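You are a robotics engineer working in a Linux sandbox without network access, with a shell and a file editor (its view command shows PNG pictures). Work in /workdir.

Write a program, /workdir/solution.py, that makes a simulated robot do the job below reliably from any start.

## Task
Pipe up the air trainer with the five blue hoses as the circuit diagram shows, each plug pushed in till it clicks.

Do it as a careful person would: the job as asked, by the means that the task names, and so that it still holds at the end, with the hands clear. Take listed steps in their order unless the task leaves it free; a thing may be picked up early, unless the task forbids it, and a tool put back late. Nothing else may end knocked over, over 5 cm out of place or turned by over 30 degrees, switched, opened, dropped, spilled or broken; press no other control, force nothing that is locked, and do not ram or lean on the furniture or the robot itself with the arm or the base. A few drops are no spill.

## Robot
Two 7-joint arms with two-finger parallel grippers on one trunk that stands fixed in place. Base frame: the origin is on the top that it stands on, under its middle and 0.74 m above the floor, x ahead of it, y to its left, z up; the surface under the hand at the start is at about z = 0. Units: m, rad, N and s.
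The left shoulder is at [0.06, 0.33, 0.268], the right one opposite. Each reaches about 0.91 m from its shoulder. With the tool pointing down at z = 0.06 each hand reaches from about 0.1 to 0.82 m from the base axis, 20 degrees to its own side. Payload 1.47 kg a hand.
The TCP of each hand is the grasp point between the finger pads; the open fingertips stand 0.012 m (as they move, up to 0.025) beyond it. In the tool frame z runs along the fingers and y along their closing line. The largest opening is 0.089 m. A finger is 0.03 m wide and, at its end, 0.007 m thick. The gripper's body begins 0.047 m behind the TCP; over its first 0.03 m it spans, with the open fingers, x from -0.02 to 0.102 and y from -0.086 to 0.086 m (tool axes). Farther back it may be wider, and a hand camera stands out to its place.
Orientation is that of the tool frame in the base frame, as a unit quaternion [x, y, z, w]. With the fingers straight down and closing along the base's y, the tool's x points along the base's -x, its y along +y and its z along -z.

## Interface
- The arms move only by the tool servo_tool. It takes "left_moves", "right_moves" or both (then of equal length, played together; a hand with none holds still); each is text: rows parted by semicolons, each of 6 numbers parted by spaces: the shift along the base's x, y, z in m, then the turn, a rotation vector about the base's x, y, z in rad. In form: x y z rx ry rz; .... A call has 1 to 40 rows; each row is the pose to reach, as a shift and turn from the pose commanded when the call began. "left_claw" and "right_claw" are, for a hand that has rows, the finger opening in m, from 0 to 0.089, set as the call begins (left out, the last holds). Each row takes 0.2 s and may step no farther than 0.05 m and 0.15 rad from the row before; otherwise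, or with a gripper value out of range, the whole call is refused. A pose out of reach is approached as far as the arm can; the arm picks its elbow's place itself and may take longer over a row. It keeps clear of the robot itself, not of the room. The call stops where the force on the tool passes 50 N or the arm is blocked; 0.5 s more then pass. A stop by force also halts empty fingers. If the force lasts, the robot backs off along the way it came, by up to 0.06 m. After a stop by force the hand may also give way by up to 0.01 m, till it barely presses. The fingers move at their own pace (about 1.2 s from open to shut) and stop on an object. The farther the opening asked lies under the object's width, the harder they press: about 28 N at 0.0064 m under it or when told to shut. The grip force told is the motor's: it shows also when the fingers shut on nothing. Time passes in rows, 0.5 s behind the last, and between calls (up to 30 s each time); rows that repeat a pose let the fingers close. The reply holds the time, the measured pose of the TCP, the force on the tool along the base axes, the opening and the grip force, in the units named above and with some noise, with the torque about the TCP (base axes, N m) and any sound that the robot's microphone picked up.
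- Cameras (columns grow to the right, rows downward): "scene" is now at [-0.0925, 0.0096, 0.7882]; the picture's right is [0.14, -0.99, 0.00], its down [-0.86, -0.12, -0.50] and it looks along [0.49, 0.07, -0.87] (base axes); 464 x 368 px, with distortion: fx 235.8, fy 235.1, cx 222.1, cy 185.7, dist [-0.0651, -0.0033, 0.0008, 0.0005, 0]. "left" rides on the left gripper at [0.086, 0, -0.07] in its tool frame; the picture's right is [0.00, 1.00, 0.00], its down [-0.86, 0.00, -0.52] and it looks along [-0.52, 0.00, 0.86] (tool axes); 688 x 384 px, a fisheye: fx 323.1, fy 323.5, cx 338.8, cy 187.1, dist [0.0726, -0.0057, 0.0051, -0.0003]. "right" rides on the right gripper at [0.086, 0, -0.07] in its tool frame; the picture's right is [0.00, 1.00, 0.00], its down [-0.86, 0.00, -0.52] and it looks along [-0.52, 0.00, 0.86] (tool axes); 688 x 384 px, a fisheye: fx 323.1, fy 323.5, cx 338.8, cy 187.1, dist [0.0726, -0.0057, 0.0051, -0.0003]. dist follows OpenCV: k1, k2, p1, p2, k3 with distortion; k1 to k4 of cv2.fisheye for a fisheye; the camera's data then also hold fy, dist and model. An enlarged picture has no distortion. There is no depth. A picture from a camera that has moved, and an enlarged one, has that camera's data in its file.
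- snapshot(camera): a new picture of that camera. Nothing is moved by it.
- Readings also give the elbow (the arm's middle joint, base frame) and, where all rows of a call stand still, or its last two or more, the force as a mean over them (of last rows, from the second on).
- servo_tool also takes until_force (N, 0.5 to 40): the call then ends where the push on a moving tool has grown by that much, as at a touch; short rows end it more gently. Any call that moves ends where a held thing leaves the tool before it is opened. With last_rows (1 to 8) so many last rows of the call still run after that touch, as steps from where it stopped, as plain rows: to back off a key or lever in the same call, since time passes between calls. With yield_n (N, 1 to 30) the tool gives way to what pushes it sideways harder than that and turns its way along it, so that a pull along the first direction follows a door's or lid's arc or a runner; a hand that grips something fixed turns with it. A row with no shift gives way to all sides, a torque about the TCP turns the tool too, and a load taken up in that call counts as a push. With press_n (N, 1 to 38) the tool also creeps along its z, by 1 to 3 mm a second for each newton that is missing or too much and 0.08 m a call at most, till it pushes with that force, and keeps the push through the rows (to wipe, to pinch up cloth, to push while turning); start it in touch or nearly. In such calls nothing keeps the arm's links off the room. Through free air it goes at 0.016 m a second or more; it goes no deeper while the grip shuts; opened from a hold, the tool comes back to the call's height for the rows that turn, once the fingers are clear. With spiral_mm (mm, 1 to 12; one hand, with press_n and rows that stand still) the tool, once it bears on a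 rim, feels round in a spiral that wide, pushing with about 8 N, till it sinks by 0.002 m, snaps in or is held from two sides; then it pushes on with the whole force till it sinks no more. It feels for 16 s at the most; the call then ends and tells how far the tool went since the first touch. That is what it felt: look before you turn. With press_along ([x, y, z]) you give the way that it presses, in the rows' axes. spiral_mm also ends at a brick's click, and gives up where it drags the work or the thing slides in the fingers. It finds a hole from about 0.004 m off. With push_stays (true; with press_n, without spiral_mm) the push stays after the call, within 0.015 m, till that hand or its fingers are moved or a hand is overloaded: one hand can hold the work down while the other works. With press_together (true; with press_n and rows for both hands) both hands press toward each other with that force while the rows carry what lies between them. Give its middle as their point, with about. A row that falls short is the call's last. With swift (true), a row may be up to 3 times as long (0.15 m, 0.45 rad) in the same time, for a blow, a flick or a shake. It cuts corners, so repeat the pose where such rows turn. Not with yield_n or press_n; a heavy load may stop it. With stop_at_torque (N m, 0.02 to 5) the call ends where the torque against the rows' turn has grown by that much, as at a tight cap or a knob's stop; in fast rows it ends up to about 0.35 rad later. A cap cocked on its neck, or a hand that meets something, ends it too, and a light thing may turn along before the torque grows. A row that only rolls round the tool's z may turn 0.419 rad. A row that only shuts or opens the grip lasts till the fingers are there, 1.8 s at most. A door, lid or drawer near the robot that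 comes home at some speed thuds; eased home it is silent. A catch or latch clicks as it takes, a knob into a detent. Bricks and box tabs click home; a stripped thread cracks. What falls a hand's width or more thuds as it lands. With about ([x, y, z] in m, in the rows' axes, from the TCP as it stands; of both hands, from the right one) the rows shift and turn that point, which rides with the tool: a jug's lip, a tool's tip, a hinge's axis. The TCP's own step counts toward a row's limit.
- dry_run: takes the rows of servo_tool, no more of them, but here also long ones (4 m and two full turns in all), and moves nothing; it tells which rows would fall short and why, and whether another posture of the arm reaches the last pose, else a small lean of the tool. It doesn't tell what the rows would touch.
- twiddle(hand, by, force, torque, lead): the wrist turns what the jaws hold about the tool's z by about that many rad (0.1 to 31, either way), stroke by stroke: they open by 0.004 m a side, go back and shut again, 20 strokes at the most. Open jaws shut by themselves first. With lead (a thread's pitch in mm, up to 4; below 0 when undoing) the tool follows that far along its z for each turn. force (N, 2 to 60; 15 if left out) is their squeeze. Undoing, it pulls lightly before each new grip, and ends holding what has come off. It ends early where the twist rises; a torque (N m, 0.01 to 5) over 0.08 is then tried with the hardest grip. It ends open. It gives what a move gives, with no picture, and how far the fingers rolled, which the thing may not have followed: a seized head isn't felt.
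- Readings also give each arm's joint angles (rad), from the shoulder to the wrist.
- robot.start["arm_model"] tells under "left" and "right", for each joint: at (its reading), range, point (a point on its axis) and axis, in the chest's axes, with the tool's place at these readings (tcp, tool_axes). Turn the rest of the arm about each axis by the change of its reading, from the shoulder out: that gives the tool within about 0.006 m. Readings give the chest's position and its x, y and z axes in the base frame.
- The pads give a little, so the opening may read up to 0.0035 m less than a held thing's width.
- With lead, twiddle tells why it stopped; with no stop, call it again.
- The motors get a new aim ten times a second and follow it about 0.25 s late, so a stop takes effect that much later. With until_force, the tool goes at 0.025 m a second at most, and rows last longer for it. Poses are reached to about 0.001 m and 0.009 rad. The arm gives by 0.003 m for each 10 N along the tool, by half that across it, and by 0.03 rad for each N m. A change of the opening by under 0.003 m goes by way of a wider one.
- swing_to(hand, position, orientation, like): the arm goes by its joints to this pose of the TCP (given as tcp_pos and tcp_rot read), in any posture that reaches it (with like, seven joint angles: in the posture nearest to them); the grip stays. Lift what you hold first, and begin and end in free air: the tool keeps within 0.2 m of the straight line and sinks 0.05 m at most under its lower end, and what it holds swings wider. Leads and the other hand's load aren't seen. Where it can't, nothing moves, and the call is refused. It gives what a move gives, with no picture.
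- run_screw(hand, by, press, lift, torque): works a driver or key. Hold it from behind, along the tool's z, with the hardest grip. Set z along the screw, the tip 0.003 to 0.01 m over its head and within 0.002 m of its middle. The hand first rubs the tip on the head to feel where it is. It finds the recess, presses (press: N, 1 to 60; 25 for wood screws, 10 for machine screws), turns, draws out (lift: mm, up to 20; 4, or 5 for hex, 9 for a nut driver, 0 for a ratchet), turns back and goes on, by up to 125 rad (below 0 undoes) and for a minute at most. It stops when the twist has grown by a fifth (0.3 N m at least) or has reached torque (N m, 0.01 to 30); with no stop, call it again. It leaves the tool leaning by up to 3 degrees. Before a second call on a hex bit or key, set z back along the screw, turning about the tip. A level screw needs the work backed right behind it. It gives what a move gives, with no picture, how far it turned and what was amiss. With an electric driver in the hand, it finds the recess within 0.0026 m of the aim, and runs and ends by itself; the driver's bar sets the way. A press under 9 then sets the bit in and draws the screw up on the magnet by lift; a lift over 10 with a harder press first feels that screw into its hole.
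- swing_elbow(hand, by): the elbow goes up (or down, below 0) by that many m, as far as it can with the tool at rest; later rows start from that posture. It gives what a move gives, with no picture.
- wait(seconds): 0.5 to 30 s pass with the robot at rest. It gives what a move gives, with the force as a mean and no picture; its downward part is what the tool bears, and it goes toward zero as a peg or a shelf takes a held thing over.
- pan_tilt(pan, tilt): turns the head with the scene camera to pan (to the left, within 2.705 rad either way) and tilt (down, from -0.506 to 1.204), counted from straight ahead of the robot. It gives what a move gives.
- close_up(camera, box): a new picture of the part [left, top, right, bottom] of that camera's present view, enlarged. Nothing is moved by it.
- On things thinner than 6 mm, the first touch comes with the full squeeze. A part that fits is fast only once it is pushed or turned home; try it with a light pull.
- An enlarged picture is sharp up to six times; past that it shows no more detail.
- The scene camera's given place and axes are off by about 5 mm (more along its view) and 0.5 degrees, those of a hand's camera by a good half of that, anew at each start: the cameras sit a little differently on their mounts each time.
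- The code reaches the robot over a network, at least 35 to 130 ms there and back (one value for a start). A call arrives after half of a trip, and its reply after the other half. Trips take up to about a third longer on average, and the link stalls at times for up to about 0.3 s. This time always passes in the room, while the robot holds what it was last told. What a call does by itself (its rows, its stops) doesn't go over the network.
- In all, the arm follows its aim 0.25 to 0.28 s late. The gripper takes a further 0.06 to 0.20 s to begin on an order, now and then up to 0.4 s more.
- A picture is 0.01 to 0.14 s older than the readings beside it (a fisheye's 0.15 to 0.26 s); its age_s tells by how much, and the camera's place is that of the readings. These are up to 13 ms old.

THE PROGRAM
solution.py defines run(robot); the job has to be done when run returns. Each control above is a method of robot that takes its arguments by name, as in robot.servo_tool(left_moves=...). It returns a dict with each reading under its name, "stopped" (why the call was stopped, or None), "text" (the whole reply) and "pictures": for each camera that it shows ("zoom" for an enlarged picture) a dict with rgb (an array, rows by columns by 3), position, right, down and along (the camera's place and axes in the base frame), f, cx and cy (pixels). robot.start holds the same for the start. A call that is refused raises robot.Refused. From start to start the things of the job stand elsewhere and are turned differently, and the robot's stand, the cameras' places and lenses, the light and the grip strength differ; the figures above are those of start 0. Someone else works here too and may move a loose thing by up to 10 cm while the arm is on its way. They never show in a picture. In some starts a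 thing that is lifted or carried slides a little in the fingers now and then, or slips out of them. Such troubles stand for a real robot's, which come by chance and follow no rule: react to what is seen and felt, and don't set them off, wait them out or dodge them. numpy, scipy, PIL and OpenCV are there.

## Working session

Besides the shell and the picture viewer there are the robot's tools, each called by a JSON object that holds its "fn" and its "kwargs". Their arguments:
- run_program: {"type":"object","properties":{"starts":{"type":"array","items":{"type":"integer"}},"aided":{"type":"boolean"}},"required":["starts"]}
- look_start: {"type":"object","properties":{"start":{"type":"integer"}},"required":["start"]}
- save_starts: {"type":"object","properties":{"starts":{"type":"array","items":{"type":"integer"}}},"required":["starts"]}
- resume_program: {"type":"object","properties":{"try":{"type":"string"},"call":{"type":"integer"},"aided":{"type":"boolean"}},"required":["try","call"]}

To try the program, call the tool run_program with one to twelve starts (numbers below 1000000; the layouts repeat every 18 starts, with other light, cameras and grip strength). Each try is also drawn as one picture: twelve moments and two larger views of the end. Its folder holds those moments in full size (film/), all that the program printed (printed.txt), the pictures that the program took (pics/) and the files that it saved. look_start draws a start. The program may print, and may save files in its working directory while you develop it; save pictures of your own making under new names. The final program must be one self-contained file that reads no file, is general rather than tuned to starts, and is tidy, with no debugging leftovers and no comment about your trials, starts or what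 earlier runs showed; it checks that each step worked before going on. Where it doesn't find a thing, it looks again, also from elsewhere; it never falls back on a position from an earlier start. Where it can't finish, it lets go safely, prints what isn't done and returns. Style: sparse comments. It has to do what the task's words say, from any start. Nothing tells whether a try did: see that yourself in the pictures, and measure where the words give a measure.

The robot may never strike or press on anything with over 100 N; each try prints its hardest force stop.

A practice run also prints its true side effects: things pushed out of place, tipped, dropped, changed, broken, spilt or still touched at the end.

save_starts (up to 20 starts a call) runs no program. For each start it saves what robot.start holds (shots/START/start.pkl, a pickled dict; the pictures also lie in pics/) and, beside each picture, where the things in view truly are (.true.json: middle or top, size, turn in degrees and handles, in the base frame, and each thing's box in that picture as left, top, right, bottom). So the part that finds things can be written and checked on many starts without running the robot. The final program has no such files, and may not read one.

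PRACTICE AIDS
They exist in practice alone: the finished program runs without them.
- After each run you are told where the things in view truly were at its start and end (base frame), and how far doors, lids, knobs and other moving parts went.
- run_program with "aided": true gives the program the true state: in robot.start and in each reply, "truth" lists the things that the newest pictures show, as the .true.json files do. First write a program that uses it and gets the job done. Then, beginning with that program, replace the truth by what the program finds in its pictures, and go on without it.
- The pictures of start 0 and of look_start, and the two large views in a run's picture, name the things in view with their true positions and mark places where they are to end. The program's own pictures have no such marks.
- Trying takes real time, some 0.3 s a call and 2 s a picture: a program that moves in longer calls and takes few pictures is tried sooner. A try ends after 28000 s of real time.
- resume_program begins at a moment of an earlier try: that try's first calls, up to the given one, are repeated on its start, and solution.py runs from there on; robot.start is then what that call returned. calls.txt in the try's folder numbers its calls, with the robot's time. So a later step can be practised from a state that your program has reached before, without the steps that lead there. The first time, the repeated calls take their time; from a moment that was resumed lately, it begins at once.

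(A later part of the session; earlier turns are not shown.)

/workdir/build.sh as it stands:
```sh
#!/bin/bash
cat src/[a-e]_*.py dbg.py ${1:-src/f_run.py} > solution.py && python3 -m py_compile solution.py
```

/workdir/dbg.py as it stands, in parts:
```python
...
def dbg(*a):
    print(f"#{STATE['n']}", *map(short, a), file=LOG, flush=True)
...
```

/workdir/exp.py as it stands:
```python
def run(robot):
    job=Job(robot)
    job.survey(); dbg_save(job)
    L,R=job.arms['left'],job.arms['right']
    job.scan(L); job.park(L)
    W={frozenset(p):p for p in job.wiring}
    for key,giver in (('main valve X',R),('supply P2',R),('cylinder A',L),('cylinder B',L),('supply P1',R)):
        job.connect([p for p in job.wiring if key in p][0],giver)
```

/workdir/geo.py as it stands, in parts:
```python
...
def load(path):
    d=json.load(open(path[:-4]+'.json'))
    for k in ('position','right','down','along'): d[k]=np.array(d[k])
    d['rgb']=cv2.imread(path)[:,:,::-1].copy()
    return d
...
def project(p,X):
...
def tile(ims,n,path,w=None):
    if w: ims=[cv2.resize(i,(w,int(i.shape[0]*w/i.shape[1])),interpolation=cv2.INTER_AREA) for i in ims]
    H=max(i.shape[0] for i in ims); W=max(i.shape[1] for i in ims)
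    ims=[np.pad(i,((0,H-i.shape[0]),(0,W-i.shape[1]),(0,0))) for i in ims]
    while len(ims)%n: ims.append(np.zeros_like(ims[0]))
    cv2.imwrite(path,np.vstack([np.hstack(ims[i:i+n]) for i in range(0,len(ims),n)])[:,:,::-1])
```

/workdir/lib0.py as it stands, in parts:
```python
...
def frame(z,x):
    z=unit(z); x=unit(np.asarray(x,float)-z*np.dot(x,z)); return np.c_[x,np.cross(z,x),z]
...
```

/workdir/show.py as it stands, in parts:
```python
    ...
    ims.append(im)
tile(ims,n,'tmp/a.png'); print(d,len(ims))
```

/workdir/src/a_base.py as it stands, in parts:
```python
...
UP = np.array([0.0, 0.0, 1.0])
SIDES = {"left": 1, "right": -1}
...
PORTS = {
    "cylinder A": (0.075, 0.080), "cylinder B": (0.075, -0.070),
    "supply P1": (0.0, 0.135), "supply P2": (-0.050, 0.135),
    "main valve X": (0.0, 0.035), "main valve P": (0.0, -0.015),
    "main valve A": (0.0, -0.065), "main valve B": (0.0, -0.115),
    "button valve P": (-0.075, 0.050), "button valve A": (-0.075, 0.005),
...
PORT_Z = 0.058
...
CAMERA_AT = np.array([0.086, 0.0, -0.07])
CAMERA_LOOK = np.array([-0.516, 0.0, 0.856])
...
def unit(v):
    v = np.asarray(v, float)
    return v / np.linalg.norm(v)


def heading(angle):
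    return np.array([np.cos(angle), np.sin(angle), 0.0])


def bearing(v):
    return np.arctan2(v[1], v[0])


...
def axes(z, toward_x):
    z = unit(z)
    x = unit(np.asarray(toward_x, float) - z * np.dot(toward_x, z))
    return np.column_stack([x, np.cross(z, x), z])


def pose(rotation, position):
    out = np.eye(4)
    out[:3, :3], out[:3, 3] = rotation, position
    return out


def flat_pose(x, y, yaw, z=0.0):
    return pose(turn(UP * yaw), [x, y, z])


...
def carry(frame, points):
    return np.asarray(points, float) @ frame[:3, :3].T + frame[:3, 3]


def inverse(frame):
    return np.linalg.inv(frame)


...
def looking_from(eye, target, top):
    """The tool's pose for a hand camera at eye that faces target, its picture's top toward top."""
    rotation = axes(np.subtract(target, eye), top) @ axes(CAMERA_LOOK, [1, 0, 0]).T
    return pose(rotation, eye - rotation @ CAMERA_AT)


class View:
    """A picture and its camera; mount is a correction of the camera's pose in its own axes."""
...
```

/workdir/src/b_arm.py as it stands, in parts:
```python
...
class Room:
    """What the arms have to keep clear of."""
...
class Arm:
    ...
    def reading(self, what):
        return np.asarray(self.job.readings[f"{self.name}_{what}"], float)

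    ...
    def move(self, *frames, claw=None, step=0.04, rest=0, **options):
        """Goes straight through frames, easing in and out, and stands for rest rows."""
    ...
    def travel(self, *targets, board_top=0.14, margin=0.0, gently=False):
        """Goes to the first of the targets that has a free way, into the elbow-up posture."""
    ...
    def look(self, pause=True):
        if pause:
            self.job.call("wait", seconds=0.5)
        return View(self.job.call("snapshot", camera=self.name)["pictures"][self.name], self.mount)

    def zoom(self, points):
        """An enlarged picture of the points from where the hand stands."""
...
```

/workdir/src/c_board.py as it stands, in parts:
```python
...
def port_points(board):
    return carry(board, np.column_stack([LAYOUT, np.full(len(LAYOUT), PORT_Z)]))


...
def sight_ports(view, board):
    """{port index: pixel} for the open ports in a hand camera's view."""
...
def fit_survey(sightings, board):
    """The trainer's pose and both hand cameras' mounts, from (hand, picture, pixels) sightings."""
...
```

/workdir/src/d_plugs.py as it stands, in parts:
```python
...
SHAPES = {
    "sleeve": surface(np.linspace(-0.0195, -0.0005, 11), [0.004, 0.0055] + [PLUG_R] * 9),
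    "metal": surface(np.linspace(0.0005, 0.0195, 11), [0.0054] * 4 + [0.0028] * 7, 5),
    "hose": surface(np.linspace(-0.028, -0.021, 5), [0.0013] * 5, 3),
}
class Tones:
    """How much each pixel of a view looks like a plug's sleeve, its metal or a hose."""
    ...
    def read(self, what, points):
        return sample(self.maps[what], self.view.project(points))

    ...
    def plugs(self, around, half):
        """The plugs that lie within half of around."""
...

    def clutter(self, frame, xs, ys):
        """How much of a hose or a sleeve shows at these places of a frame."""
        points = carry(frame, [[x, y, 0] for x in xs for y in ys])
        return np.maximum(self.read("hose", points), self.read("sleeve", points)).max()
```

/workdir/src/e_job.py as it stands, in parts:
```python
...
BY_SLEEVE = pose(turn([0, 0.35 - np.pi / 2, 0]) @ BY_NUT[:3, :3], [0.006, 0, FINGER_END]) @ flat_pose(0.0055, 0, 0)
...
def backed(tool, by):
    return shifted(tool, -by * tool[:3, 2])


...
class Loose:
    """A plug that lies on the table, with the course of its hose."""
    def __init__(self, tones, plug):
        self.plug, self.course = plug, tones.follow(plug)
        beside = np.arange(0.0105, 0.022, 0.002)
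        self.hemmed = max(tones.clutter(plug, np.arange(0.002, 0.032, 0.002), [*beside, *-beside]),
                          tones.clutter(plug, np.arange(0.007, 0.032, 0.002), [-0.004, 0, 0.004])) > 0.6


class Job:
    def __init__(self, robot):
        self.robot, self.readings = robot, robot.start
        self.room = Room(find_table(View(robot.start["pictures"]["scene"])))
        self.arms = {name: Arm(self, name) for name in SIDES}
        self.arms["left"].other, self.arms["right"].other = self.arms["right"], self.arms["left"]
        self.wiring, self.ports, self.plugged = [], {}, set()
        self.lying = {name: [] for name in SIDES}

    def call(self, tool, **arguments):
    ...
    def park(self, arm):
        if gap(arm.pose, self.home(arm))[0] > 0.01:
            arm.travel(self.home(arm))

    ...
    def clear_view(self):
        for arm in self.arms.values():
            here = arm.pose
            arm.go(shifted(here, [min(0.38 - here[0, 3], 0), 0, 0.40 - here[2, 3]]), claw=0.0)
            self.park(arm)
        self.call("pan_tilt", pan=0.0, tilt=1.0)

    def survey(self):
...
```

{"fn": "run_program", "kwargs": {"starts": [0]}}

```text
start 0: the program crashed; ended at 70 s after 37 calls; force stops 0; side effects: none; picture: runs/012_start0/film.png
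truly, at the start (base frame, m): air hose middle [0.314, 0.615, 0.003]; hose plug middle [0.211, 0.602, 0.006], turned 87.0 degrees; hose plug middle [0.213, 0.638, 0.006], turned -93.0 degrees; air hose middle [0.413, 0.539, 0.003]; hose plug middle [0.309, 0.538, 0.006], turned 81.0 degrees; hose plug middle [0.314, 0.573, 0.006], turned -99.0 degrees; air hose middle [0.345, -0.418, 0.003]; hose plug middle [0.238, -0.42, 0.006], turned 68.0 degrees; hose plug middle [0.252, -0.387, 0.006], turned -112.0 degrees; air hose middle [0.504, -0.419, 0.003]; hose plug middle [0.419, -0.479, 0.006], turned 115.0 degrees; hose plug middle [0.404, -0.446, 0.006], turned -67.0 degrees; air hose middle [0.582, -0.277, 0.003]; hose plug middle [0.602, -0.175, 0.006], turned -21.0 degrees; hose plug middle [0.635, -0.188, 0.006], turned 159.0 degrees; air trainer middle [0.329, 0.129, 0.029], turned -76.0 degrees
truly, at the end (base frame, m): air hose middle [0.314, 0.615, 0.003]; hose plug middle [0.211, 0.602, 0.006], turned 87.0 degrees; hose plug middle [0.213, 0.638, 0.006], turned -93.0 degrees; air hose middle [0.413, 0.539, 0.003]; hose plug middle [0.309, 0.538, 0.006], turned 81.0 degrees; hose plug middle [0.314, 0.573, 0.006], turned -99.0 degrees; air hose middle [0.345, -0.418, 0.003]; hose plug middle [0.238, -0.42, 0.006], turned 68.0 degrees; hose plug middle [0.252, -0.387, 0.006], turned -112.0 degrees; air hose middle [0.504, -0.419, 0.003]; hose plug middle [0.419, -0.479, 0.006], turned 115.0 degrees; hose plug middle [0.404, -0.446, 0.006], turned -67.0 degrees; air hose middle [0.582, -0.277, 0.003]; hose plug middle [0.602, -0.175, 0.006], turned -21.0 degrees; hose plug middle [0.635, -0.188, 0.006], turned 159.0 degrees; red air button middle [0.265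, 0.052, 0.052], slid to -0.0 (shut 0.0, open 0.003)
truly, parts that move: red air button slides from 0 (shut) to 3 (open) mm: -0 at the start, -0 to -0 on the way, -0 at the end
Traceback (most recent call last):
  File "solution.py", line 1055, in run
    job.connect([p for p in job.wiring if key in p][0],giver)
    ~~~~~~~~~~~^^^^^^^^^^^^^^^^^^^^^^^^^^^^^^^^^^^^^^^^^^^^^^
  File "solution.py", line 1015, in connect
    first, spot = self.first_end(pair, giver)
                  ~~~~~~~~~~~~~~^^^^^^^^^^^^^
  File "solution.py", line 975, in first_end
    raise Trouble("no plug lies ready")
<run_path>.Trouble: no plug lies ready
```

```bash
cd /workdir; cat $(ls -d runs/* | tail -1)/log.txt
```

```text
#30 survey (10, 8, 9, 10, 8, 6) [0.3283 0.1285] 0.2354 0.161
#33 scan left (([0.3087 0.5377], 2.9794, 69, False), ([0.3144 0.5737], 2.98, 69, True), ([0.2111 0.6024], 3.0804, 69, False), ([0.213 0.6382], 3.0763, 69, False))
#34 landing main valve X 1.7 0.0839
#37 scan right (([0.4185 -0.478], -2.6808, 69, True), ([0.4035 -0.4458], -2.676, 69, True), ([0.2518 -0.387], 2.7833, 69, True), ([0.2386 -0.4207], 2.7803, 69, True), ([0.5997 -0.1771], 1.1853, 69, False), ([0.633 -0.1899], 1.1835, 69, False))
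```

```bash
cd /workdir && python3 - <<'E'
s=open('src/d_plugs.py').read()
a=s.index("    def clutter(")
s=s[:a]+'''    def clutter(self, frame, xs, ys, kinds=SHAPES):
        """Whether anything shows at these places of a frame."""
        points = carry(frame, [[x, y, 0] for x in xs for y in ys])
        return max(self.read(what, points).max() for what in kinds) > 0.7


'''
open('src/d_plugs.py','w').write(s)
s=open('src/e_job.py').read()
a=s.index("        beside = np.arange(0.0105"); b=s.index("class Job:")
s=s[:a]+'''        along, beside = np.arange(0.002, 0.032, 0.002), np.arange(0.0105, 0.022, 0.002)
        self.hemmed = (tones.clutter(plug, along, [*beside, *-beside])
                       or tones.clutter(plug, along, [-0.005, 0, 0.005], ["hose"]))


'''+s[b:]
open('src/e_job.py','w').write(s)
E
./build.sh exp.py; cat > t2.py <<'E'
exec(open('sim0.py').read())
from geo import load,tile
for d,n in (('runs/012_start0',2),('runs/011_start17',4),('runs/011_start1',4)):
    sv=pickle.load(open(d+'/survey.pkl','rb'))
    fs=sorted(glob.glob(d+'/pics/*left.png')+glob.glob(d+'/pics/*right.png'))
    for f in fs[-n::n//2]:
        side=1 if 'left' in f else -1
        T=Tones(View(load(f),sv['mounts']['left' if 'left' in f else 'right']))
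        print([Loose(T,p).hemmed for p in T.plugs((0.3,side*0.45),(0.45,0.3))])
E
python3 t2.py
```

```text
[np.False_, np.True_, np.False_, np.False_]
[np.False_, np.True_, np.False_, np.False_, np.False_, np.False_]
[np.False_, np.True_, np.False_, np.True_]
[np.False_, np.False_, np.False_, np.False_, np.False_, np.False_]
[np.False_, np.False_, np.False_, np.True_]
[np.True_, np.False_, np.False_, np.False_, np.False_, np.False_]
```

{"fn": "run_program", "kwargs": {"starts": [0]}}

```text
start 0: the program crashed; ended at 176 s after 98 calls; force stops 0; side effects: ac hose b is still touched; ac hose is still touched; picture: runs/013_start0/film.png
truly, at the start (base frame, m): air hose middle [0.314, 0.615, 0.003]; hose plug middle [0.211, 0.602, 0.006], turned 87.0 degrees; hose plug middle [0.213, 0.638, 0.006], turned -93.0 degrees; air hose middle [0.413, 0.539, 0.003]; hose plug middle [0.309, 0.538, 0.006], turned 81.0 degrees; hose plug middle [0.314, 0.573, 0.006], turned -99.0 degrees; air hose middle [0.345, -0.418, 0.003]; hose plug middle [0.238, -0.42, 0.006], turned 68.0 degrees; hose plug middle [0.252, -0.387, 0.006], turned -112.0 degrees; air hose middle [0.504, -0.419, 0.003]; hose plug middle [0.419, -0.479, 0.006], turned 115.0 degrees; hose plug middle [0.404, -0.446, 0.006], turned -67.0 degrees; air hose middle [0.582, -0.277, 0.003]; hose plug middle [0.602, -0.175, 0.006], turned -21.0 degrees; hose plug middle [0.635, -0.188, 0.006], turned 159.0 degrees; air trainer middle [0.329, 0.129, 0.029], turned -76.0 degrees
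truly, at the end (base frame, m): air hose middle [0.314, 0.615, 0.003]; hose plug middle [0.211, 0.602, 0.006], turned 87.0 degrees; hose plug middle [0.213, 0.638, 0.006], turned -93.0 degrees; air hose middle [0.413, 0.539, 0.003]; hose plug middle [0.309, 0.538, 0.006], turned 81.0 degrees; hose plug middle [0.314, 0.573, 0.006], turned -99.0 degrees; air hose middle [0.345, -0.418, 0.003]; hose plug middle [0.238, -0.42, 0.006], turned 68.0 degrees; hose plug middle [0.252, -0.387, 0.006], turned -112.0 degrees; air hose middle [0.264, 0.159, 0.073]; hose plug middle [0.321, 0.163, 0.066], turned 97.0 degrees; hose plug middle [0.256, 0.116, 0.07], turned 164.0 degrees; red air button middle [0.265, 0.052, 0.052], slid to -0.0 (shut 0.0, open 0.003); air trainer middle [0.329, 0.129, 0.029], turned -76.0 degrees; circuit diagram middle [0.6, 0.107, 0.133], turned -88.0 degrees
truly, parts that move: red air button slides from 0 (shut) to 3 (open) mm: -0 at the start, -0 to -0 on the way, -0 at the end
Traceback (most recent call last):
  File "solution.py", line 1055, in run
    job.connect([p for p in job.wiring if key in p][0],giver)
    ~~~~~~~~~~~^^^^^^^^^^^^^^^^^^^^^^^^^^^^^^^^^^^^^^^^^^^^^^
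  File "solution.py", line 1016, in connect
    self.second_end(first, pair[1 - pair.index(first)], giver.other, spot)
    ~~~~~~~~~~~~~~~^^^^^^^^^^^^^^^^^^^^^^^^^^^^^^^^^^^^^^^^^^^^^^^^^^^^^^^
  File "solution.py", line 1011, in second_end
    self.insert(taker, name, side)
    ~~~~~~~~~~~^^^^^^^^^^^^^^^^^^^
  File "solution.py", line 947, in insert
    raise Trouble(f"the plug did not click into {name}")
<run_path>.Trouble: the plug did not click into button valve A
```

```bash
cd /workdir; cat $(ls -d runs/* | tail -1)/log.txt
```

```text
#30 survey (10, 8, 9, 10, 8, 6) [0.3284 0.1284] 0.2343 0.1416
#33 scan left (([0.3089 0.5375], 2.9787, 69, False), ([0.3148 0.5736], 2.9788, 69, True), ([0.2113 0.6018], 3.1038, 69, False), ([0.2132 0.6381], 3.0752, 69, False))
#34 landing main valve X 1.7 0.084
#37 scan right (([0.4183 -0.4784], -2.6859, 69, False), ([0.4034 -0.446], -2.6792, 69, True), ([0.2386 -0.4206], 2.7796, 69, False), ([0.2521 -0.3873], 2.7866, 69, False), ([0.6001 -0.1774], 1.167, 69, False), ([0.6337 -0.1902], 1.171, 70, False))
#40 pick right [0.4205 -0.4782] -155.11 False
#43 picked 0.0103 [1.1364 0.6477 0.4]
#52 taken 0.0105 [0.5444 0.0617 1.179]
#65     servo_tool 122.7 stopped in row 9 (left hand): the force on the tool changed by as much as was asked; the commanded pose now lies on the row's line, as far along as th (heard: snap)
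#65 insert main valve X True [0.0006 0.0004 0.0068] [-0.2 0.2 0.4] stopped in row 9 (left hand): the force on the tool changed by as much as was asked; the commanded pose now lies on the row's line, as far along as th
#72 loose end 0.2671 0.0457
#75 pick left [0.3026 0.4283] 100.495 False
#78 picked 0.0119 [-0.5916 0.3362 -0.]
#87 taken 0.012 [-0.6777 -0.2879 0.0098]
#98     servo_tool 175.5 stopped in row 8 (right hand): the force on the tool changed by as much as was asked; the commanded pose now lies on the row's line, as far along as t ()
#98 insert button valve A False [0.0013 0.0007 0.0132] [0.7 -0.3 -0.8] stopped in row 8 (right hand): the force on the tool changed by as much as was asked; the commanded pose now lies on the row's line, as far along as t
```

```bash
cd /workdir; cat > hand.py <<'E'
import sys
exec(open('sim0.py').read())
from geo import tile
ims=[]
for pat in sys.argv[2:]:
  for f in sorted(glob.glob(pat)):
    d=pickle.load(open(f,'rb')); v=View(d['view'],d['mount']); im=v.rgb.copy()
    for x,r in ((-0.02,0.002),(-0.0165,0.006),(0,0.006),(0.008,0.0028),(0.02,0.0028)):
        for s in (-1,1):
            u=v.project(carry(d['plug'],[x,s*r,0])); cv2.circle(im,(int(u[0]),int(u[1])),2,(255,0,0),-1)
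    cv2.putText(im,f.split('/')[-2][:3]+f.split('/')[-1][4:-4],(3,24),0,0.8,(255,255,0),2)
    ims.append(im)
print(ims[0].shape,len(ims))
tile(ims,int(sys.argv[1]),'tmp/a.png',min(480,1500//int(sys.argv[1])))
E
python3 hand.py 3 'runs/013*/hand*.pkl'
```

```text
(688, 688, 3) 6
```

View /workdir/tmp/a.png

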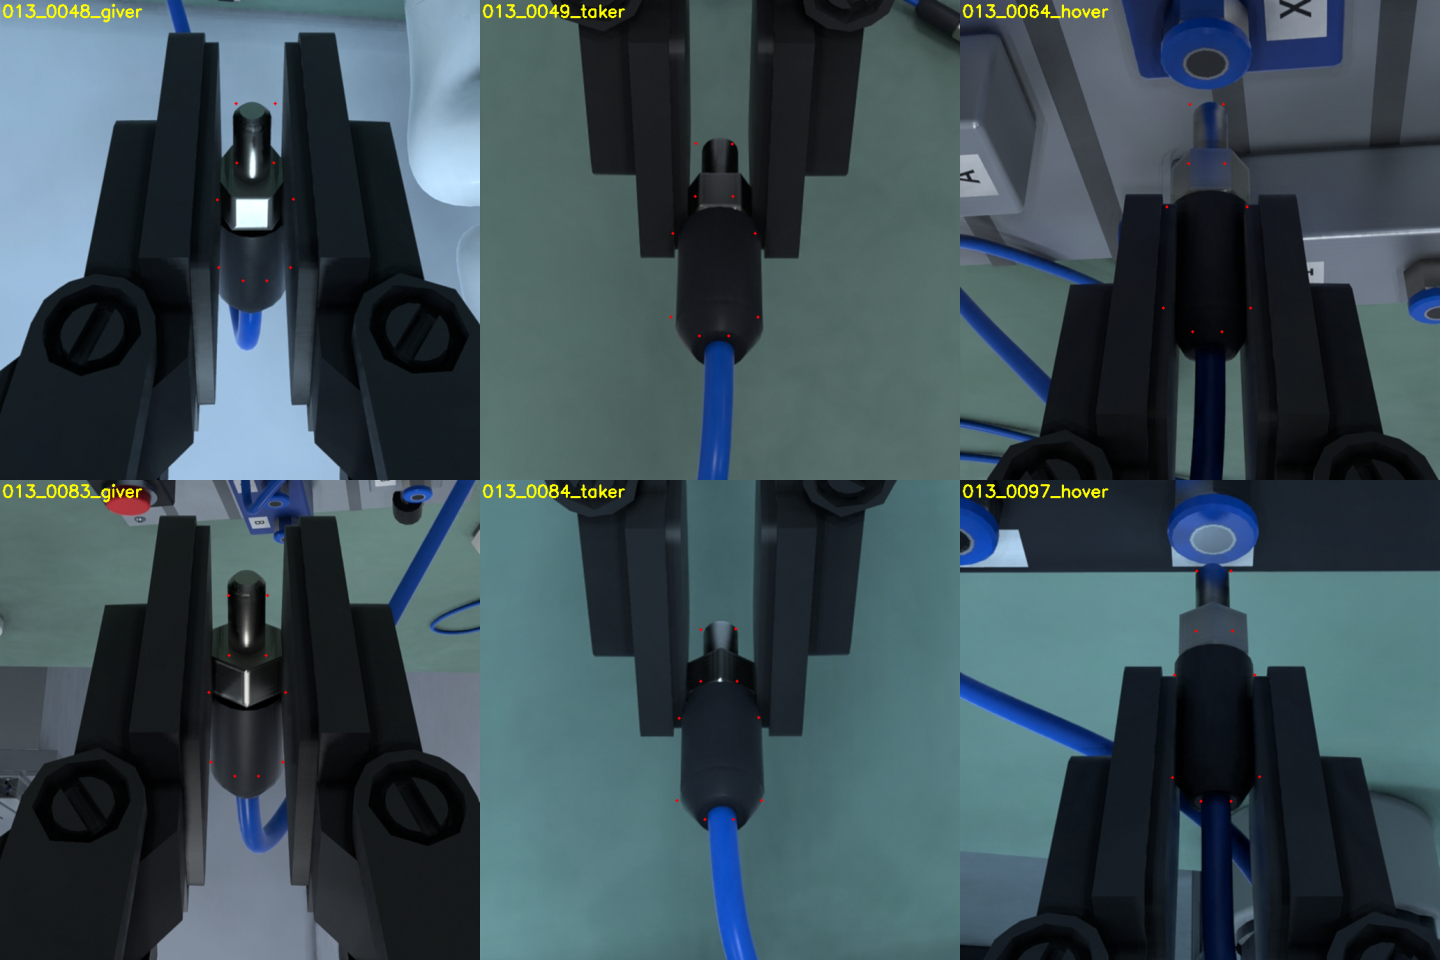

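View /workdir/runs/013_start0/film.png

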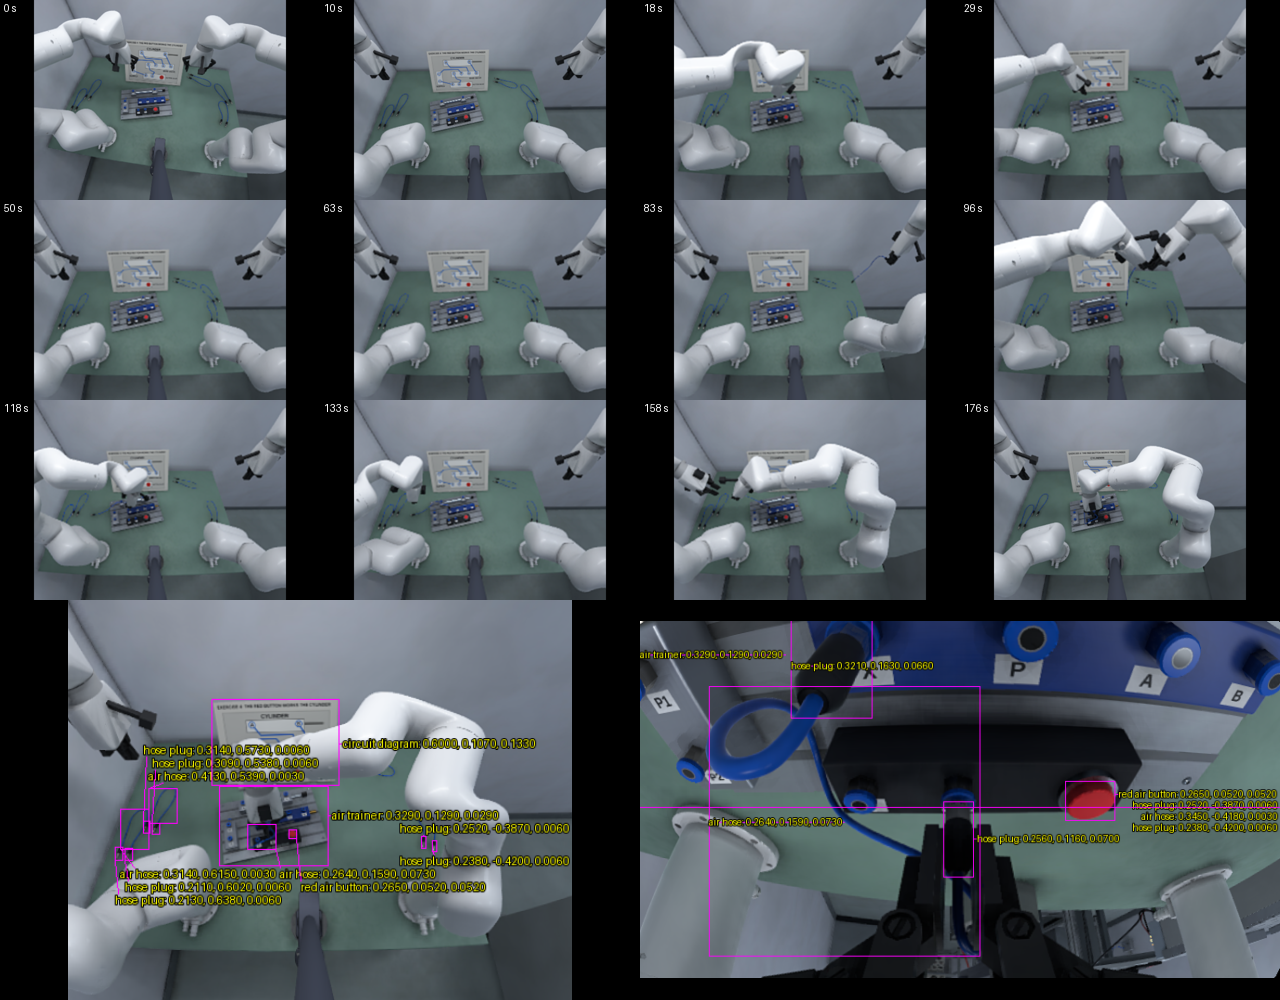

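```bash
cd /workdir; cat > t1.py <<'E'
exec(open('sim0.py').read())
np.set_printoptions(precision=2,suppress=True)
for f in sorted(glob.glob('runs/013*/hand*.pkl')):
    d=pickle.load(open(f,'rb'))
    print(f[-14:], carry(inverse(d['tool']),d['plug'][:3,3])*1000, carry(inverse(d['tool']),d['view']['position'])*1000, d['view'].get('age_s'))
E
python3 t1.py; sed -n 88,98p runs/013*/calls.txt
cat > exp3.py <<'E'
def resume(robot, run):
    job=Job.__new__(Job); job.robot=robot; job.readings=robot.start
    sv=pickle.loads(run)
    job.room=Room(sv['table']); job.room.board=sv['board']; job.room.card=sv['card']; job.wiring=sv['wiring']
    job.arms = {name: Arm(job, name) for name in SIDES}
    job.arms["left"].other, job.arms["right"].other = job.arms["right"], job.arms["left"]
    for n,a in job.arms.items(): a.mount=sv['mounts'][n]
    job.ports = dict(zip(PORTS, port_points(job.room.board))); job.plugged=set(); job.lying={n:[] for n in SIDES}
    return job
E
cat > mkres.sh <<'E'
#!/bin/bash
# mkres.sh run exp : builds a resumable solution
python3 -c "
import glob,pickle
d=glob.glob('runs/$1*')[0]
sv=pickle.load(open(d+'/survey.pkl','rb'))
print('SV=',pickle.dumps(sv))" > tmp/sv.py
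cat tmp/sv.py exp3.py $2 > tmp/r.py; ./build.sh tmp/r.py
E
chmod +x mkres.sh
cat > e1.py <<'E'
def run(robot):
    job=resume(robot,SV); arm=job.arms['right']; port=job.ports['button valve A']
    def st(tag): 
        p=arm.pose@BY_SLEEVE; dbg(tag,(p[:3,3]-port)*1000,np.degrees(p[:2,0]),arm.reading('ft_force'),arm.reading('torque'),arm.width)
    st('start')
    for i in range(3): job.call('wait',seconds=0.5); st('wait')
    r=arm.move(rest=3,press_n=22,spiral_mm=4,press_along=[0,0,-1]); print(r['text']); st('spiral')
    r=job.call('wait',seconds=0.5); st('wait'); print([t for t in r.get('truth',[]) if t['name']=='hose plug'][-2:])
    r=job.call('snapshot',camera='right'); print([t for t in r.get('truth',[]) if t['name']=='hose plug'][-2:])
E
./mkres.sh 013 e1.py
```

```text
0048_giver.pkl [-15.41   0.02  19.55] [ 85.59  -0.22 -70.75] 0.235
0049_taker.pkl [  8.25   0.89 100.56] [ 85.37   0.42 -69.57] 0.206
0064_hover.pkl [ 7.89  0.   30.17] [ 86.15   0.29 -68.89] 0.19
0083_giver.pkl [-15.32  -0.09  19.5 ] [ 86.96  -0.22 -69.22] 0.193
0084_taker.pkl [  7.75   0.36 100.63] [ 86.94  -0.   -70.66] 0.233
0097_hover.pkl [ 7.89  0.   30.17] [ 86.04   0.15 -70.82] 0.25
88 156.2 s servo_tool
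89 157.7 s servo_tool
90 159.1 s servo_tool
91 163.3 s swing_to
92 167.3 s servo_tool
93 169.4 s servo_tool
94 170.6 s servo_tool
95 171.9 s servo_tool
96 173.1 s servo_tool
97 173.3 s close_up
98 175.5 s servo_tool
```

{"fn": "resume_program", "kwargs": {"try": "013_start0", "call": 96, "aided": true}}

```text
start 0: the program ran to its end; ended at 184 s after 6 calls; force stops 0; side effects: ac hose b is still touched; ac hose is still touched; picture: runs/014_start0/film.png
truly, at the start (base frame, m): air hose middle [0.314, 0.615, 0.003]; hose plug middle [0.211, 0.602, 0.006], turned 87.0 degrees; hose plug middle [0.213, 0.638, 0.006], turned -93.0 degrees; air hose middle [0.413, 0.539, 0.003]; hose plug middle [0.309, 0.538, 0.006], turned 81.0 degrees; hose plug middle [0.314, 0.573, 0.006], turned -99.0 degrees; air hose middle [0.345, -0.418, 0.003]; hose plug middle [0.238, -0.42, 0.006], turned 68.0 degrees; hose plug middle [0.252, -0.387, 0.006], turned -112.0 degrees; air hose middle [0.504, -0.419, 0.003]; hose plug middle [0.419, -0.479, 0.006], turned 115.0 degrees; hose plug middle [0.404, -0.446, 0.006], turned -67.0 degrees; air hose middle [0.582, -0.277, 0.003]; hose plug middle [0.602, -0.175, 0.006], turned -21.0 degrees; hose plug middle [0.635, -0.188, 0.006], turned 159.0 degrees; air trainer middle [0.329, 0.129, 0.029], turned -76.0 degrees
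truly, at the end (base frame, m): air hose middle [0.314, 0.615, 0.003]; hose plug middle [0.211, 0.602, 0.006], turned 87.0 degrees; hose plug middle [0.213, 0.638, 0.006], turned -93.0 degrees; air hose middle [0.413, 0.539, 0.003]; hose plug middle [0.309, 0.538, 0.006], turned 81.0 degrees; hose plug middle [0.314, 0.573, 0.006], turned -99.0 degrees; air hose middle [0.345, -0.418, 0.003]; hose plug middle [0.238, -0.42, 0.006], turned 68.0 degrees; hose plug middle [0.252, -0.387, 0.006], turned -112.0 degrees; air hose middle [0.264, 0.159, 0.071]; hose plug middle [0.321, 0.163, 0.066], turned 97.0 degrees; hose plug middle [0.256, 0.116, 0.066], turned 164.0 degrees; air hose middle [0.582, -0.277, 0.003]; hose plug middle [0.602, -0.175, 0.006], turned -21.0 degrees; red air button middle [0.265, 0.052, 0.052], slid to -0.0 (shut 0.0, open 0.003); air trainer middle [0.329, 0.129, 0.029], turned -76.0 degrees
truly, parts that move: red air button slides from 0 (shut) to 3 (open) mm: -0 at the start, -0 to -0 on the way, -0 at the end
time_s: 182.4
left_tcp_pos: [0.2997, 0.4004, 0.4004]
left_tcp_rot: [0.708, -0.706, 0.0, 0.0]
left_ft_force: [0.4, 0.7, -0.2]
left_mean force: [-0.1, -0.1, -0.18]
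left_torque: [0.0, -0.02, -0.01]
left_grip_width: 0.0
left_grip_force: 22.2
left_joint angles: [-0.3, -0.724, 0.009, 2.154, 0.005, 1.71, -1.862]
left_elbow: [-0.0856, 0.2834, 0.5211]
right_tcp_pos: [0.2586, 0.117, 0.0958]
right_tcp_rot: [0.977, 0.115, -0.18, 0.024]
right_ft_force: [-0.5, 0.1, 1.1]
right_mean force: [-0.93, -1.58, 8.3]
right_torque: [0.05, -0.05, 0.0]
right_grip_width: 0.0118
right_grip_force: 28.0
right_joint angles: [1.211, 0.424, -0.188, 1.866, 0.363, 1.152, 0.595]
right_elbow: [0.1294, -0.1788, 0.5142]
right joints allow a turn about the tool's z of: [2.618, -3.84]
the right tool went since the first touch: [0.0005, 0.0002, -0.0091]
chest position: [0.0001, -0.0002, 0.268]
chest axes: [[1.0, 0.0, 0.0], [0.0, 1.0, 0.0], [0.0, 0.0, 1.0]]
head pan, tilt: [0.002, 1.002]
heard: snap
stopped in row 4 (right hand): it sank and bears again, or is held from two sides; the commanded pose is now the measured one
[{'name': 'hose plug', 'centre': [0.602, -0.175, 0.006], 'size': [0.012, 0.01, 0.04], 'yaw': -21.0, 'tilt': 90, 'foot_top_z': [0.0, 0.012]}, {'name': 'hose plug', 'centre': [0.635, -0.188, 0.006], 'size': [0.012, 0.01, 0.04], 'yaw': 159.0, 'tilt': 90, 'foot_top_z': [0.0, 0.012]}]
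[{'name': 'hose plug', 'centre': [0.256, 0.116, 0.066], 'size': [0.012, 0.01, 0.04], 'yaw': 164.0, 'tilt': 4, 'foot_top_z': [0.046, 0.087]}, {'name': 'hose plug', 'centre': [0.602, -0.175, 0.006], 'size': [0.012, 0.01, 0.04], 'yaw': -21.0, 'tilt': 90, 'foot_top_z': [0.0, 0.012]}]
```

```bash
cd /workdir; cat $(ls -d runs/* | tail -1)/log.txt
```

```text
#0 start [0.4549 0.1437 28.0584] [-0.0159 0.056] [0.1 0.8 -0.1] [0. 0.04 -0.01] 0.0118
#1 wait [0.4549 0.1437 28.0584] [-0.0159 0.056] [0. -0.5 -0.2] [0. 0.02 0.] 0.0118
#2 wait [0.4549 0.1437 28.0584] [-0.0159 0.056] [0.4 -0.2 1.] [-0.02 0. -0.01] 0.0118
#3 wait [0.4549 0.1437 28.0584] [-0.0159 0.056] [0.4 -0.2 -0.4] [0.04 0.03 0.02] 0.0118
#4     servo_tool 182.4 stopped in row 4 (right hand): it sank and bears again, or is held from two sides; the commanded pose is now the measured one (heard: snap)
#4 spiral [1.0492 0.1408 6.8064] [-0.7645 -0.5069] [-0.5 0.1 1.1] [0.05 -0.05 0.] 0.0118
#5 wait [0.9492 0.1408 6.8064] [-0.7645 -0.5069] [-0.6 0.2 -0.1] [0.07 0. -0.02] 0.0118
```

```bash
cd /workdir; cat > t1.py <<'E'
exec(open('sim0.py').read())
np.set_printoptions(precision=2,suppress=True)
def lens(p):
    v=View(p); return pose(v.axes,v.eye)
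M=pose(axes(CAMERA_LOOK,[0,1,0]),CAMERA_AT)
for s in range(4):
    st=pickle.load(open(f'shots/{s}/start.pkl','rb'))
    for h in SIDES:
        T=pose(Rotation.from_quat(st[h+'_tcp_rot']).as_matrix(),st[h+'_tcp_pos'])
        D=inverse(T)@lens(st['pictures'][h]); print(s,h,D[:3,3]*1000,D[:3,2]*1000,D[:3,0]*1000, (np.array(st['arm_model'][h]['tcp'])+st['chest position']-T[:3,3])*1000)
for f in sorted(glob.glob('runs/013*/hand*.pkl')):
    d=pickle.load(open(f,'rb'))
    T=d['tool']; D=inverse(T)@lens(d['view'])
    print(f[-14:], D[:3,3]*1000, D[:3,0]*1000,'world', (lens(d['view'])[:3,3]-carry(T,CAMERA_AT))*1000, T[:3,3])
E
python3 t1.py
```

```text
0 left [ 86.6   0.  -69.2] [-516.61   -1.68  856.22] [  -1.95 1000.      0.79] [ 0.1 -0.3  0.1]
0 right [ 86.4   0.1 -70.7] [-516.38   -1.41  856.36] [  -1.59 1000.      0.69] [ 0.1 -0.1 -0.1]
1 left [ 86.1   0.5 -69.3] [-518.92    0.35  854.83] [   0.59 1000.     -0.05] [-0.2  0.3 -0.1]
1 right [ 86.3   0.3 -70.9] [-518.87    0.34  854.85] [   0.87 1000.      0.13] [ 0.2  0.4 -0.2]
2 left [ 85.8   0.3 -69.3] [-517.15   -1.36  855.89] [  -2.42 1000.      0.13] [-0.1  0.   0. ]
2 right [ 86.5   0.  -70.7] [-516.8    -1.35  856.1 ] [  -2.19 1000.      0.26] [-0.2 -0.2 -0.1]
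3 left [ 87.   -0.6 -69.2] [-517.57    0.08  855.64] [   1.13 1000.      0.59] [-0.2 -0.1 -0.1]
3 right [ 86.2  -0.3 -70.7] [-518.11   -0.28  855.31] [   1.3  1000.      1.12] [ 0.1 -0.1 -0.1]
0048_giver.pkl [ 85.59  -0.22 -70.75] [  -2.11 1000.      1.  ] world [0.22 0.02 0.85] [ 0.33 -0.16  0.43]
0049_taker.pkl [ 85.37   0.42 -69.57] [  -0.71 1000.     -1.75] world [-0.45  0.13 -0.74] [ 0.32 -0.07  0.49]
0064_hover.pkl [ 86.15   0.29 -68.89] [  -0.67 1000.      0.04] world [-0.32  0.2  -1.1 ] [0.32 0.16 0.12]
0083_giver.pkl [ 86.96  -0.22 -69.22] [  -1.43 1000.      1.16] world [-0.25  0.43 -1.16] [0.31 0.36 0.23]
0084_taker.pkl [ 86.94  -0.   -70.66] [ -2.24 999.99  -2.57] world [-0.02  0.29  1.11] [0.31 0.27 0.29]
0097_hover.pkl [ 86.04   0.15 -70.82] [  -1.55 1000.      0.51] world [ 0.35 -0.07  0.76] [0.26 0.12 0.12]
```

```bash
cd /workdir; cat > e1.py <<'E'
def run(robot):
    job=Job(robot); job.clear_view()
    M=pose(axes(CAMERA_LOOK,[0,1,0]),CAMERA_AT)
    for arm,spots in ((job.arms['left'],((0.33,0.42,0),(0.33,0.42,1.6),(0.55,0.45,-1.5))),(job.arms['right'],((0.35,-0.2,0),(0.35,-0.2,-1.6),(0.25,-0.1,1.5)))):
        for x,y,a in spots:
            T=pose(axes(-UP,heading(a)),[x,y,0.027])
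            arm.travel(backed(T,0.06)); arm.move(T,rest=2)
            out=[]
            for z in (0.025,0.024,0.023,0.022):
                T[2,3]=z; arm.move(T,rest=3); out.append((arm.pose[2,3]*1000,arm.reading('mean force')[2]))
            v=arm.look()
            dbg(arm.name,out,'cam-tcp',(v.eye-carry(arm.pose,CAMERA_AT))*1000)
            arm.move(backed(T,0.1))
        job.park(arm)
E
./build.sh e1.py
```

```text
(no output)
```

{"fn": "run_program", "kwargs": {"starts": [0]}}

```text
start 0: the program ran to its end; ended at 95 s after 61 calls; force stops 0; side effects: none; picture: runs/015_start0/film.png
truly, at the start (base frame, m): air hose middle [0.314, 0.615, 0.003]; hose plug middle [0.211, 0.602, 0.006], turned 87.0 degrees; hose plug middle [0.213, 0.638, 0.006], turned -93.0 degrees; air hose middle [0.413, 0.539, 0.003]; hose plug middle [0.309, 0.538, 0.006], turned 81.0 degrees; hose plug middle [0.314, 0.573, 0.006], turned -99.0 degrees; air hose middle [0.345, -0.418, 0.003]; hose plug middle [0.238, -0.42, 0.006], turned 68.0 degrees; hose plug middle [0.252, -0.387, 0.006], turned -112.0 degrees; air hose middle [0.504, -0.419, 0.003]; hose plug middle [0.419, -0.479, 0.006], turned 115.0 degrees; hose plug middle [0.404, -0.446, 0.006], turned -67.0 degrees; air hose middle [0.582, -0.277, 0.003]; hose plug middle [0.602, -0.175, 0.006], turned -21.0 degrees; hose plug middle [0.635, -0.188, 0.006], turned 159.0 degrees; air trainer middle [0.329, 0.129, 0.029], turned -76.0 degrees
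truly, at the end (base frame, m): air hose middle [0.314, 0.615, 0.003]; hose plug middle [0.211, 0.602, 0.006], turned 87.0 degrees; hose plug middle [0.213, 0.638, 0.006], turned -93.0 degrees; air hose middle [0.413, 0.539, 0.003]; hose plug middle [0.309, 0.538, 0.006], turned 81.0 degrees; hose plug middle [0.314, 0.573, 0.006], turned -99.0 degrees; air hose middle [0.345, -0.418, 0.003]; hose plug middle [0.238, -0.42, 0.006], turned 68.0 degrees; hose plug middle [0.252, -0.387, 0.006], turned -112.0 degrees; air hose middle [0.504, -0.419, 0.003]; hose plug middle [0.419, -0.479, 0.006], turned 115.0 degrees; hose plug middle [0.404, -0.446, 0.006], turned -67.0 degrees; air hose middle [0.582, -0.277, 0.003]; hose plug middle [0.602, -0.175, 0.006], turned -21.0 degrees; hose plug middle [0.635, -0.188, 0.006], turned 159.0 degrees
truly, parts that move: red air button slides from 0 (shut) to 3 (open) mm: -0 at the start, -0 to -0 on the way, -0 at the end
```

```bash
cd /workdir; cat $(ls -d runs/* | tail -1)/log.txt
```

```text
#13 left ((25.6, 0.07), (24.3, 2.8), (24.5, 5.56), (24.4, 13.88)) cam-tcp [0.0003 0.712 -0.7997]
#22 left ((24.9, 0.03), (24.3, 1.14), (24.4, 5.02), (24.3, 10.66)) cam-tcp [-0.5276 0.8399 -0.9429]
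#31 left ((24.8, 0.14), (24.6, 2.44), (24.5, 5.28), (24.5, 8.44)) cam-tcp [-0.6069 -0.1142 -0.9909]
#41 right ((25.5, -0.01), (24.4, 2.14), (24.3, 4.76), (24.2, 9.11)) cam-tcp [0.4406 -0.3522 0.929]
#50 right ((24.5, -0.06), (24.6, 0.), (24.5, 4.45), (24.5, 8.57)) cam-tcp [0.1785 -0.244 0.9435]
#59 right ((25., -0.4), (24.4, 1.47), (24.4, 4.52), (24.3, 10.35)) cam-tcp [-0.2021 0.3166 0.8915]
```

```bash
cd /workdir; cat > e1.py <<'E'
def run(robot):
    job=Job(robot); job.clear_view()
    job.room.board=flat_pose(0.3283,0.1284,0.235); job.room.card=flat_pose(0.506,0.108,0.03)
    middle = job.room.board[:3, 3] + UP * PORT_Z
    out=[]
    for arm in job.arms.values():
        o = bearing(middle - arm.chain.shoulder)
        for height, swing,off in ((0.30, 1.7,0), (0.19, 0.0,0), (0.24, -1.5,0),(0.17,-2.2,0.0),(0.18,2.2,0.0),(0.36,-0.6,0.0),(0.16,0.8,0.1),(0.16,-0.9,0.1)):
            top=heading(o+swing*arm.side)
            arm.travel(*[looking_from(middle+UP*(height+k)+top*off, middle-top*0.2*height, top) for k in (0,0.03,0.06)],margin=0.02)
            v=arm.look(); z=arm.zoom(port_points(job.room.board))
            out.append((arm.name,arm.pose,v.picture,z.picture))
        job.park(arm)
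    pickle.dump(out,open('cal.pkl','wb'))
E
./build.sh e1.py
```

```text
(no output)
```

{"fn": "run_program", "kwargs": {"starts": [0]}}

```text
start 0: the program ran to its end; ended at 98 s after 71 calls; force stops 0; side effects: none; picture: runs/016_start0/film.png
truly, at the start (base frame, m): air hose middle [0.314, 0.615, 0.003]; hose plug middle [0.211, 0.602, 0.006], turned 87.0 degrees; hose plug middle [0.213, 0.638, 0.006], turned -93.0 degrees; air hose middle [0.413, 0.539, 0.003]; hose plug middle [0.309, 0.538, 0.006], turned 81.0 degrees; hose plug middle [0.314, 0.573, 0.006], turned -99.0 degrees; air hose middle [0.345, -0.418, 0.003]; hose plug middle [0.238, -0.42, 0.006], turned 68.0 degrees; hose plug middle [0.252, -0.387, 0.006], turned -112.0 degrees; air hose middle [0.504, -0.419, 0.003]; hose plug middle [0.419, -0.479, 0.006], turned 115.0 degrees; hose plug middle [0.404, -0.446, 0.006], turned -67.0 degrees; air hose middle [0.582, -0.277, 0.003]; hose plug middle [0.602, -0.175, 0.006], turned -21.0 degrees; hose plug middle [0.635, -0.188, 0.006], turned 159.0 degrees; air trainer middle [0.329, 0.129, 0.029], turned -76.0 degrees
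truly, at the end (base frame, m): air hose middle [0.314, 0.615, 0.003]; hose plug middle [0.211, 0.602, 0.006], turned 87.0 degrees; hose plug middle [0.213, 0.638, 0.006], turned -93.0 degrees; air hose middle [0.413, 0.539, 0.003]; hose plug middle [0.309, 0.538, 0.006], turned 81.0 degrees; hose plug middle [0.314, 0.573, 0.006], turned -99.0 degrees; air hose middle [0.345, -0.418, 0.003]; hose plug middle [0.238, -0.42, 0.006], turned 68.0 degrees; hose plug middle [0.252, -0.387, 0.006], turned -112.0 degrees; air hose middle [0.504, -0.419, 0.003]; hose plug middle [0.419, -0.479, 0.006], turned 115.0 degrees; hose plug middle [0.404, -0.446, 0.006], turned -67.0 degrees; air hose middle [0.582, -0.277, 0.003]; hose plug middle [0.602, -0.175, 0.006], turned -21.0 degrees; hose plug middle [0.635, -0.188, 0.006], turned 159.0 degrees
truly, parts that move: red air button slides from 0 (shut) to 3 (open) mm: -0 at the start, -0 to -0 on the way, -0 at the end
```

```bash
cd /workdir; cat > t1.py <<'E'
exec(open('sim0.py').read())
np.set_printoptions(precision=2,suppress=True)
cal=pickle.load(open(glob.glob('runs/016*/cal.pkl')[0],'rb'))
board=flat_pose(0.3283,0.1284,0.235)
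def retool(p,T,pos=True,rot=True):
    q=dict(p); r,a=T[:3,1],T[:3,:3]@unit(CAMERA_LOOK)
    if pos: q['position']=carry(T,CAMERA_AT)
    if rot: q['right'],q['down'],q['along']=r,np.cross(a,r),a
    return q
for kind in (2,3):
    px=[sight_ports(View(c[kind]),board) for c in cal]
    print([len(p) for p in px])
    for pos,rot in ((0,0),(1,0),(1,1)):
        S=[(c[0],retool(c[kind],c[1],pos,rot),p) for c,p in zip(cal,px) if p]
        b,m,miss=fit_survey(S,board)
        e=[]
        for h,p,pix in S:
            v=View(p,m[h]); P=port_points(b)[list(pix)]
            d=(v.project(P)-list(pix.values()))*np.linalg.norm(P-v.eye,axis=1)[:,None]/p['f']*1000
            e.append(np.linalg.norm(np.median(d,0)))
        print(kind,pos,rot,b[:2,3]*1000,round(bearing(b[:3,0]),4),m['left']*1000,m['right']*1000,round(miss,3),np.array(e))
E
python3 t1.py
```

```text
[9, 8, 9, 8, 6, 4, 8, 8, 10, 8, 6, 8, 5, 6, 9, 6]
2 0 0 [328.33 128.45] 0.2345 [-0.62  3.15 -3.06  1.14  2.28 -2.34] [-0.67 -0.04  3.08 -8.32 -1.45  1.73] 0.248 [0.37 0.51 0.29 0.06 0.23 0.28 0.59 0.16 0.29 0.39 0.19 0.11 0.42 0.49
 0.33 0.44]
2 1 0 [328.56 128.41] 0.2378 [-0.48  2.07 -2.56 -2.08  2.53 -5.59] [-0.7   0.14  2.22 -7.45 -0.52 -1.36] 0.149 [0.09 0.13 0.06 0.06 0.24 0.29 0.32 0.24 0.02 0.18 0.17 0.28 0.24 0.27
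 0.2  0.16]
2 1 1 [328.73 128.55] 0.2376 [-0.22  2.06 -2.54 -2.91  0.74 -4.22] [-0.99  0.17  2.25 -8.41  0.32  0.12] 0.177 [0.03 0.15 0.13 0.15 0.13 0.23 0.34 0.17 0.08 0.16 0.18 0.14 0.06 0.39
 0.22 0.15]
[10, 8, 9, 7, 6, 9, 9, 8, 10, 8, 7, 5, 6, 9, 9, 6]
3 0 0 [328.29 128.46] 0.2309 [-0.35  3.   -2.87  2.39 -1.09  0.72] [-0.43  0.42  3.34 -4.57 -4.64  4.83] 0.364 [0.47 0.48 0.27 0.09 0.32 0.12 0.71 0.19 0.43 0.38 0.12 0.21 0.37 0.2
 0.47 0.65]
3 1 0 [328.52 128.43] 0.2333 [-0.29  2.04 -2.22 -0.22 -0.52 -1.46] [-0.43  0.36  2.5  -4.74 -3.98  2.55] 0.24 [0.14 0.08 0.04 0.13 0.35 0.23 0.3  0.32 0.08 0.22 0.11 0.25 0.22 0.21
 0.33 0.29]
3 1 1 [328.74 128.52] 0.2346 [-0.44  2.08 -2.22 -0.82 -0.45 -1.61] [-1.06  0.38  2.44 -5.7  -1.47  3.43] 0.249 [0.12 0.08 0.16 0.17 0.1  0.12 0.41 0.16 0.11 0.13 0.17 0.08 0.02 0.18
 0.32 0.22]
```

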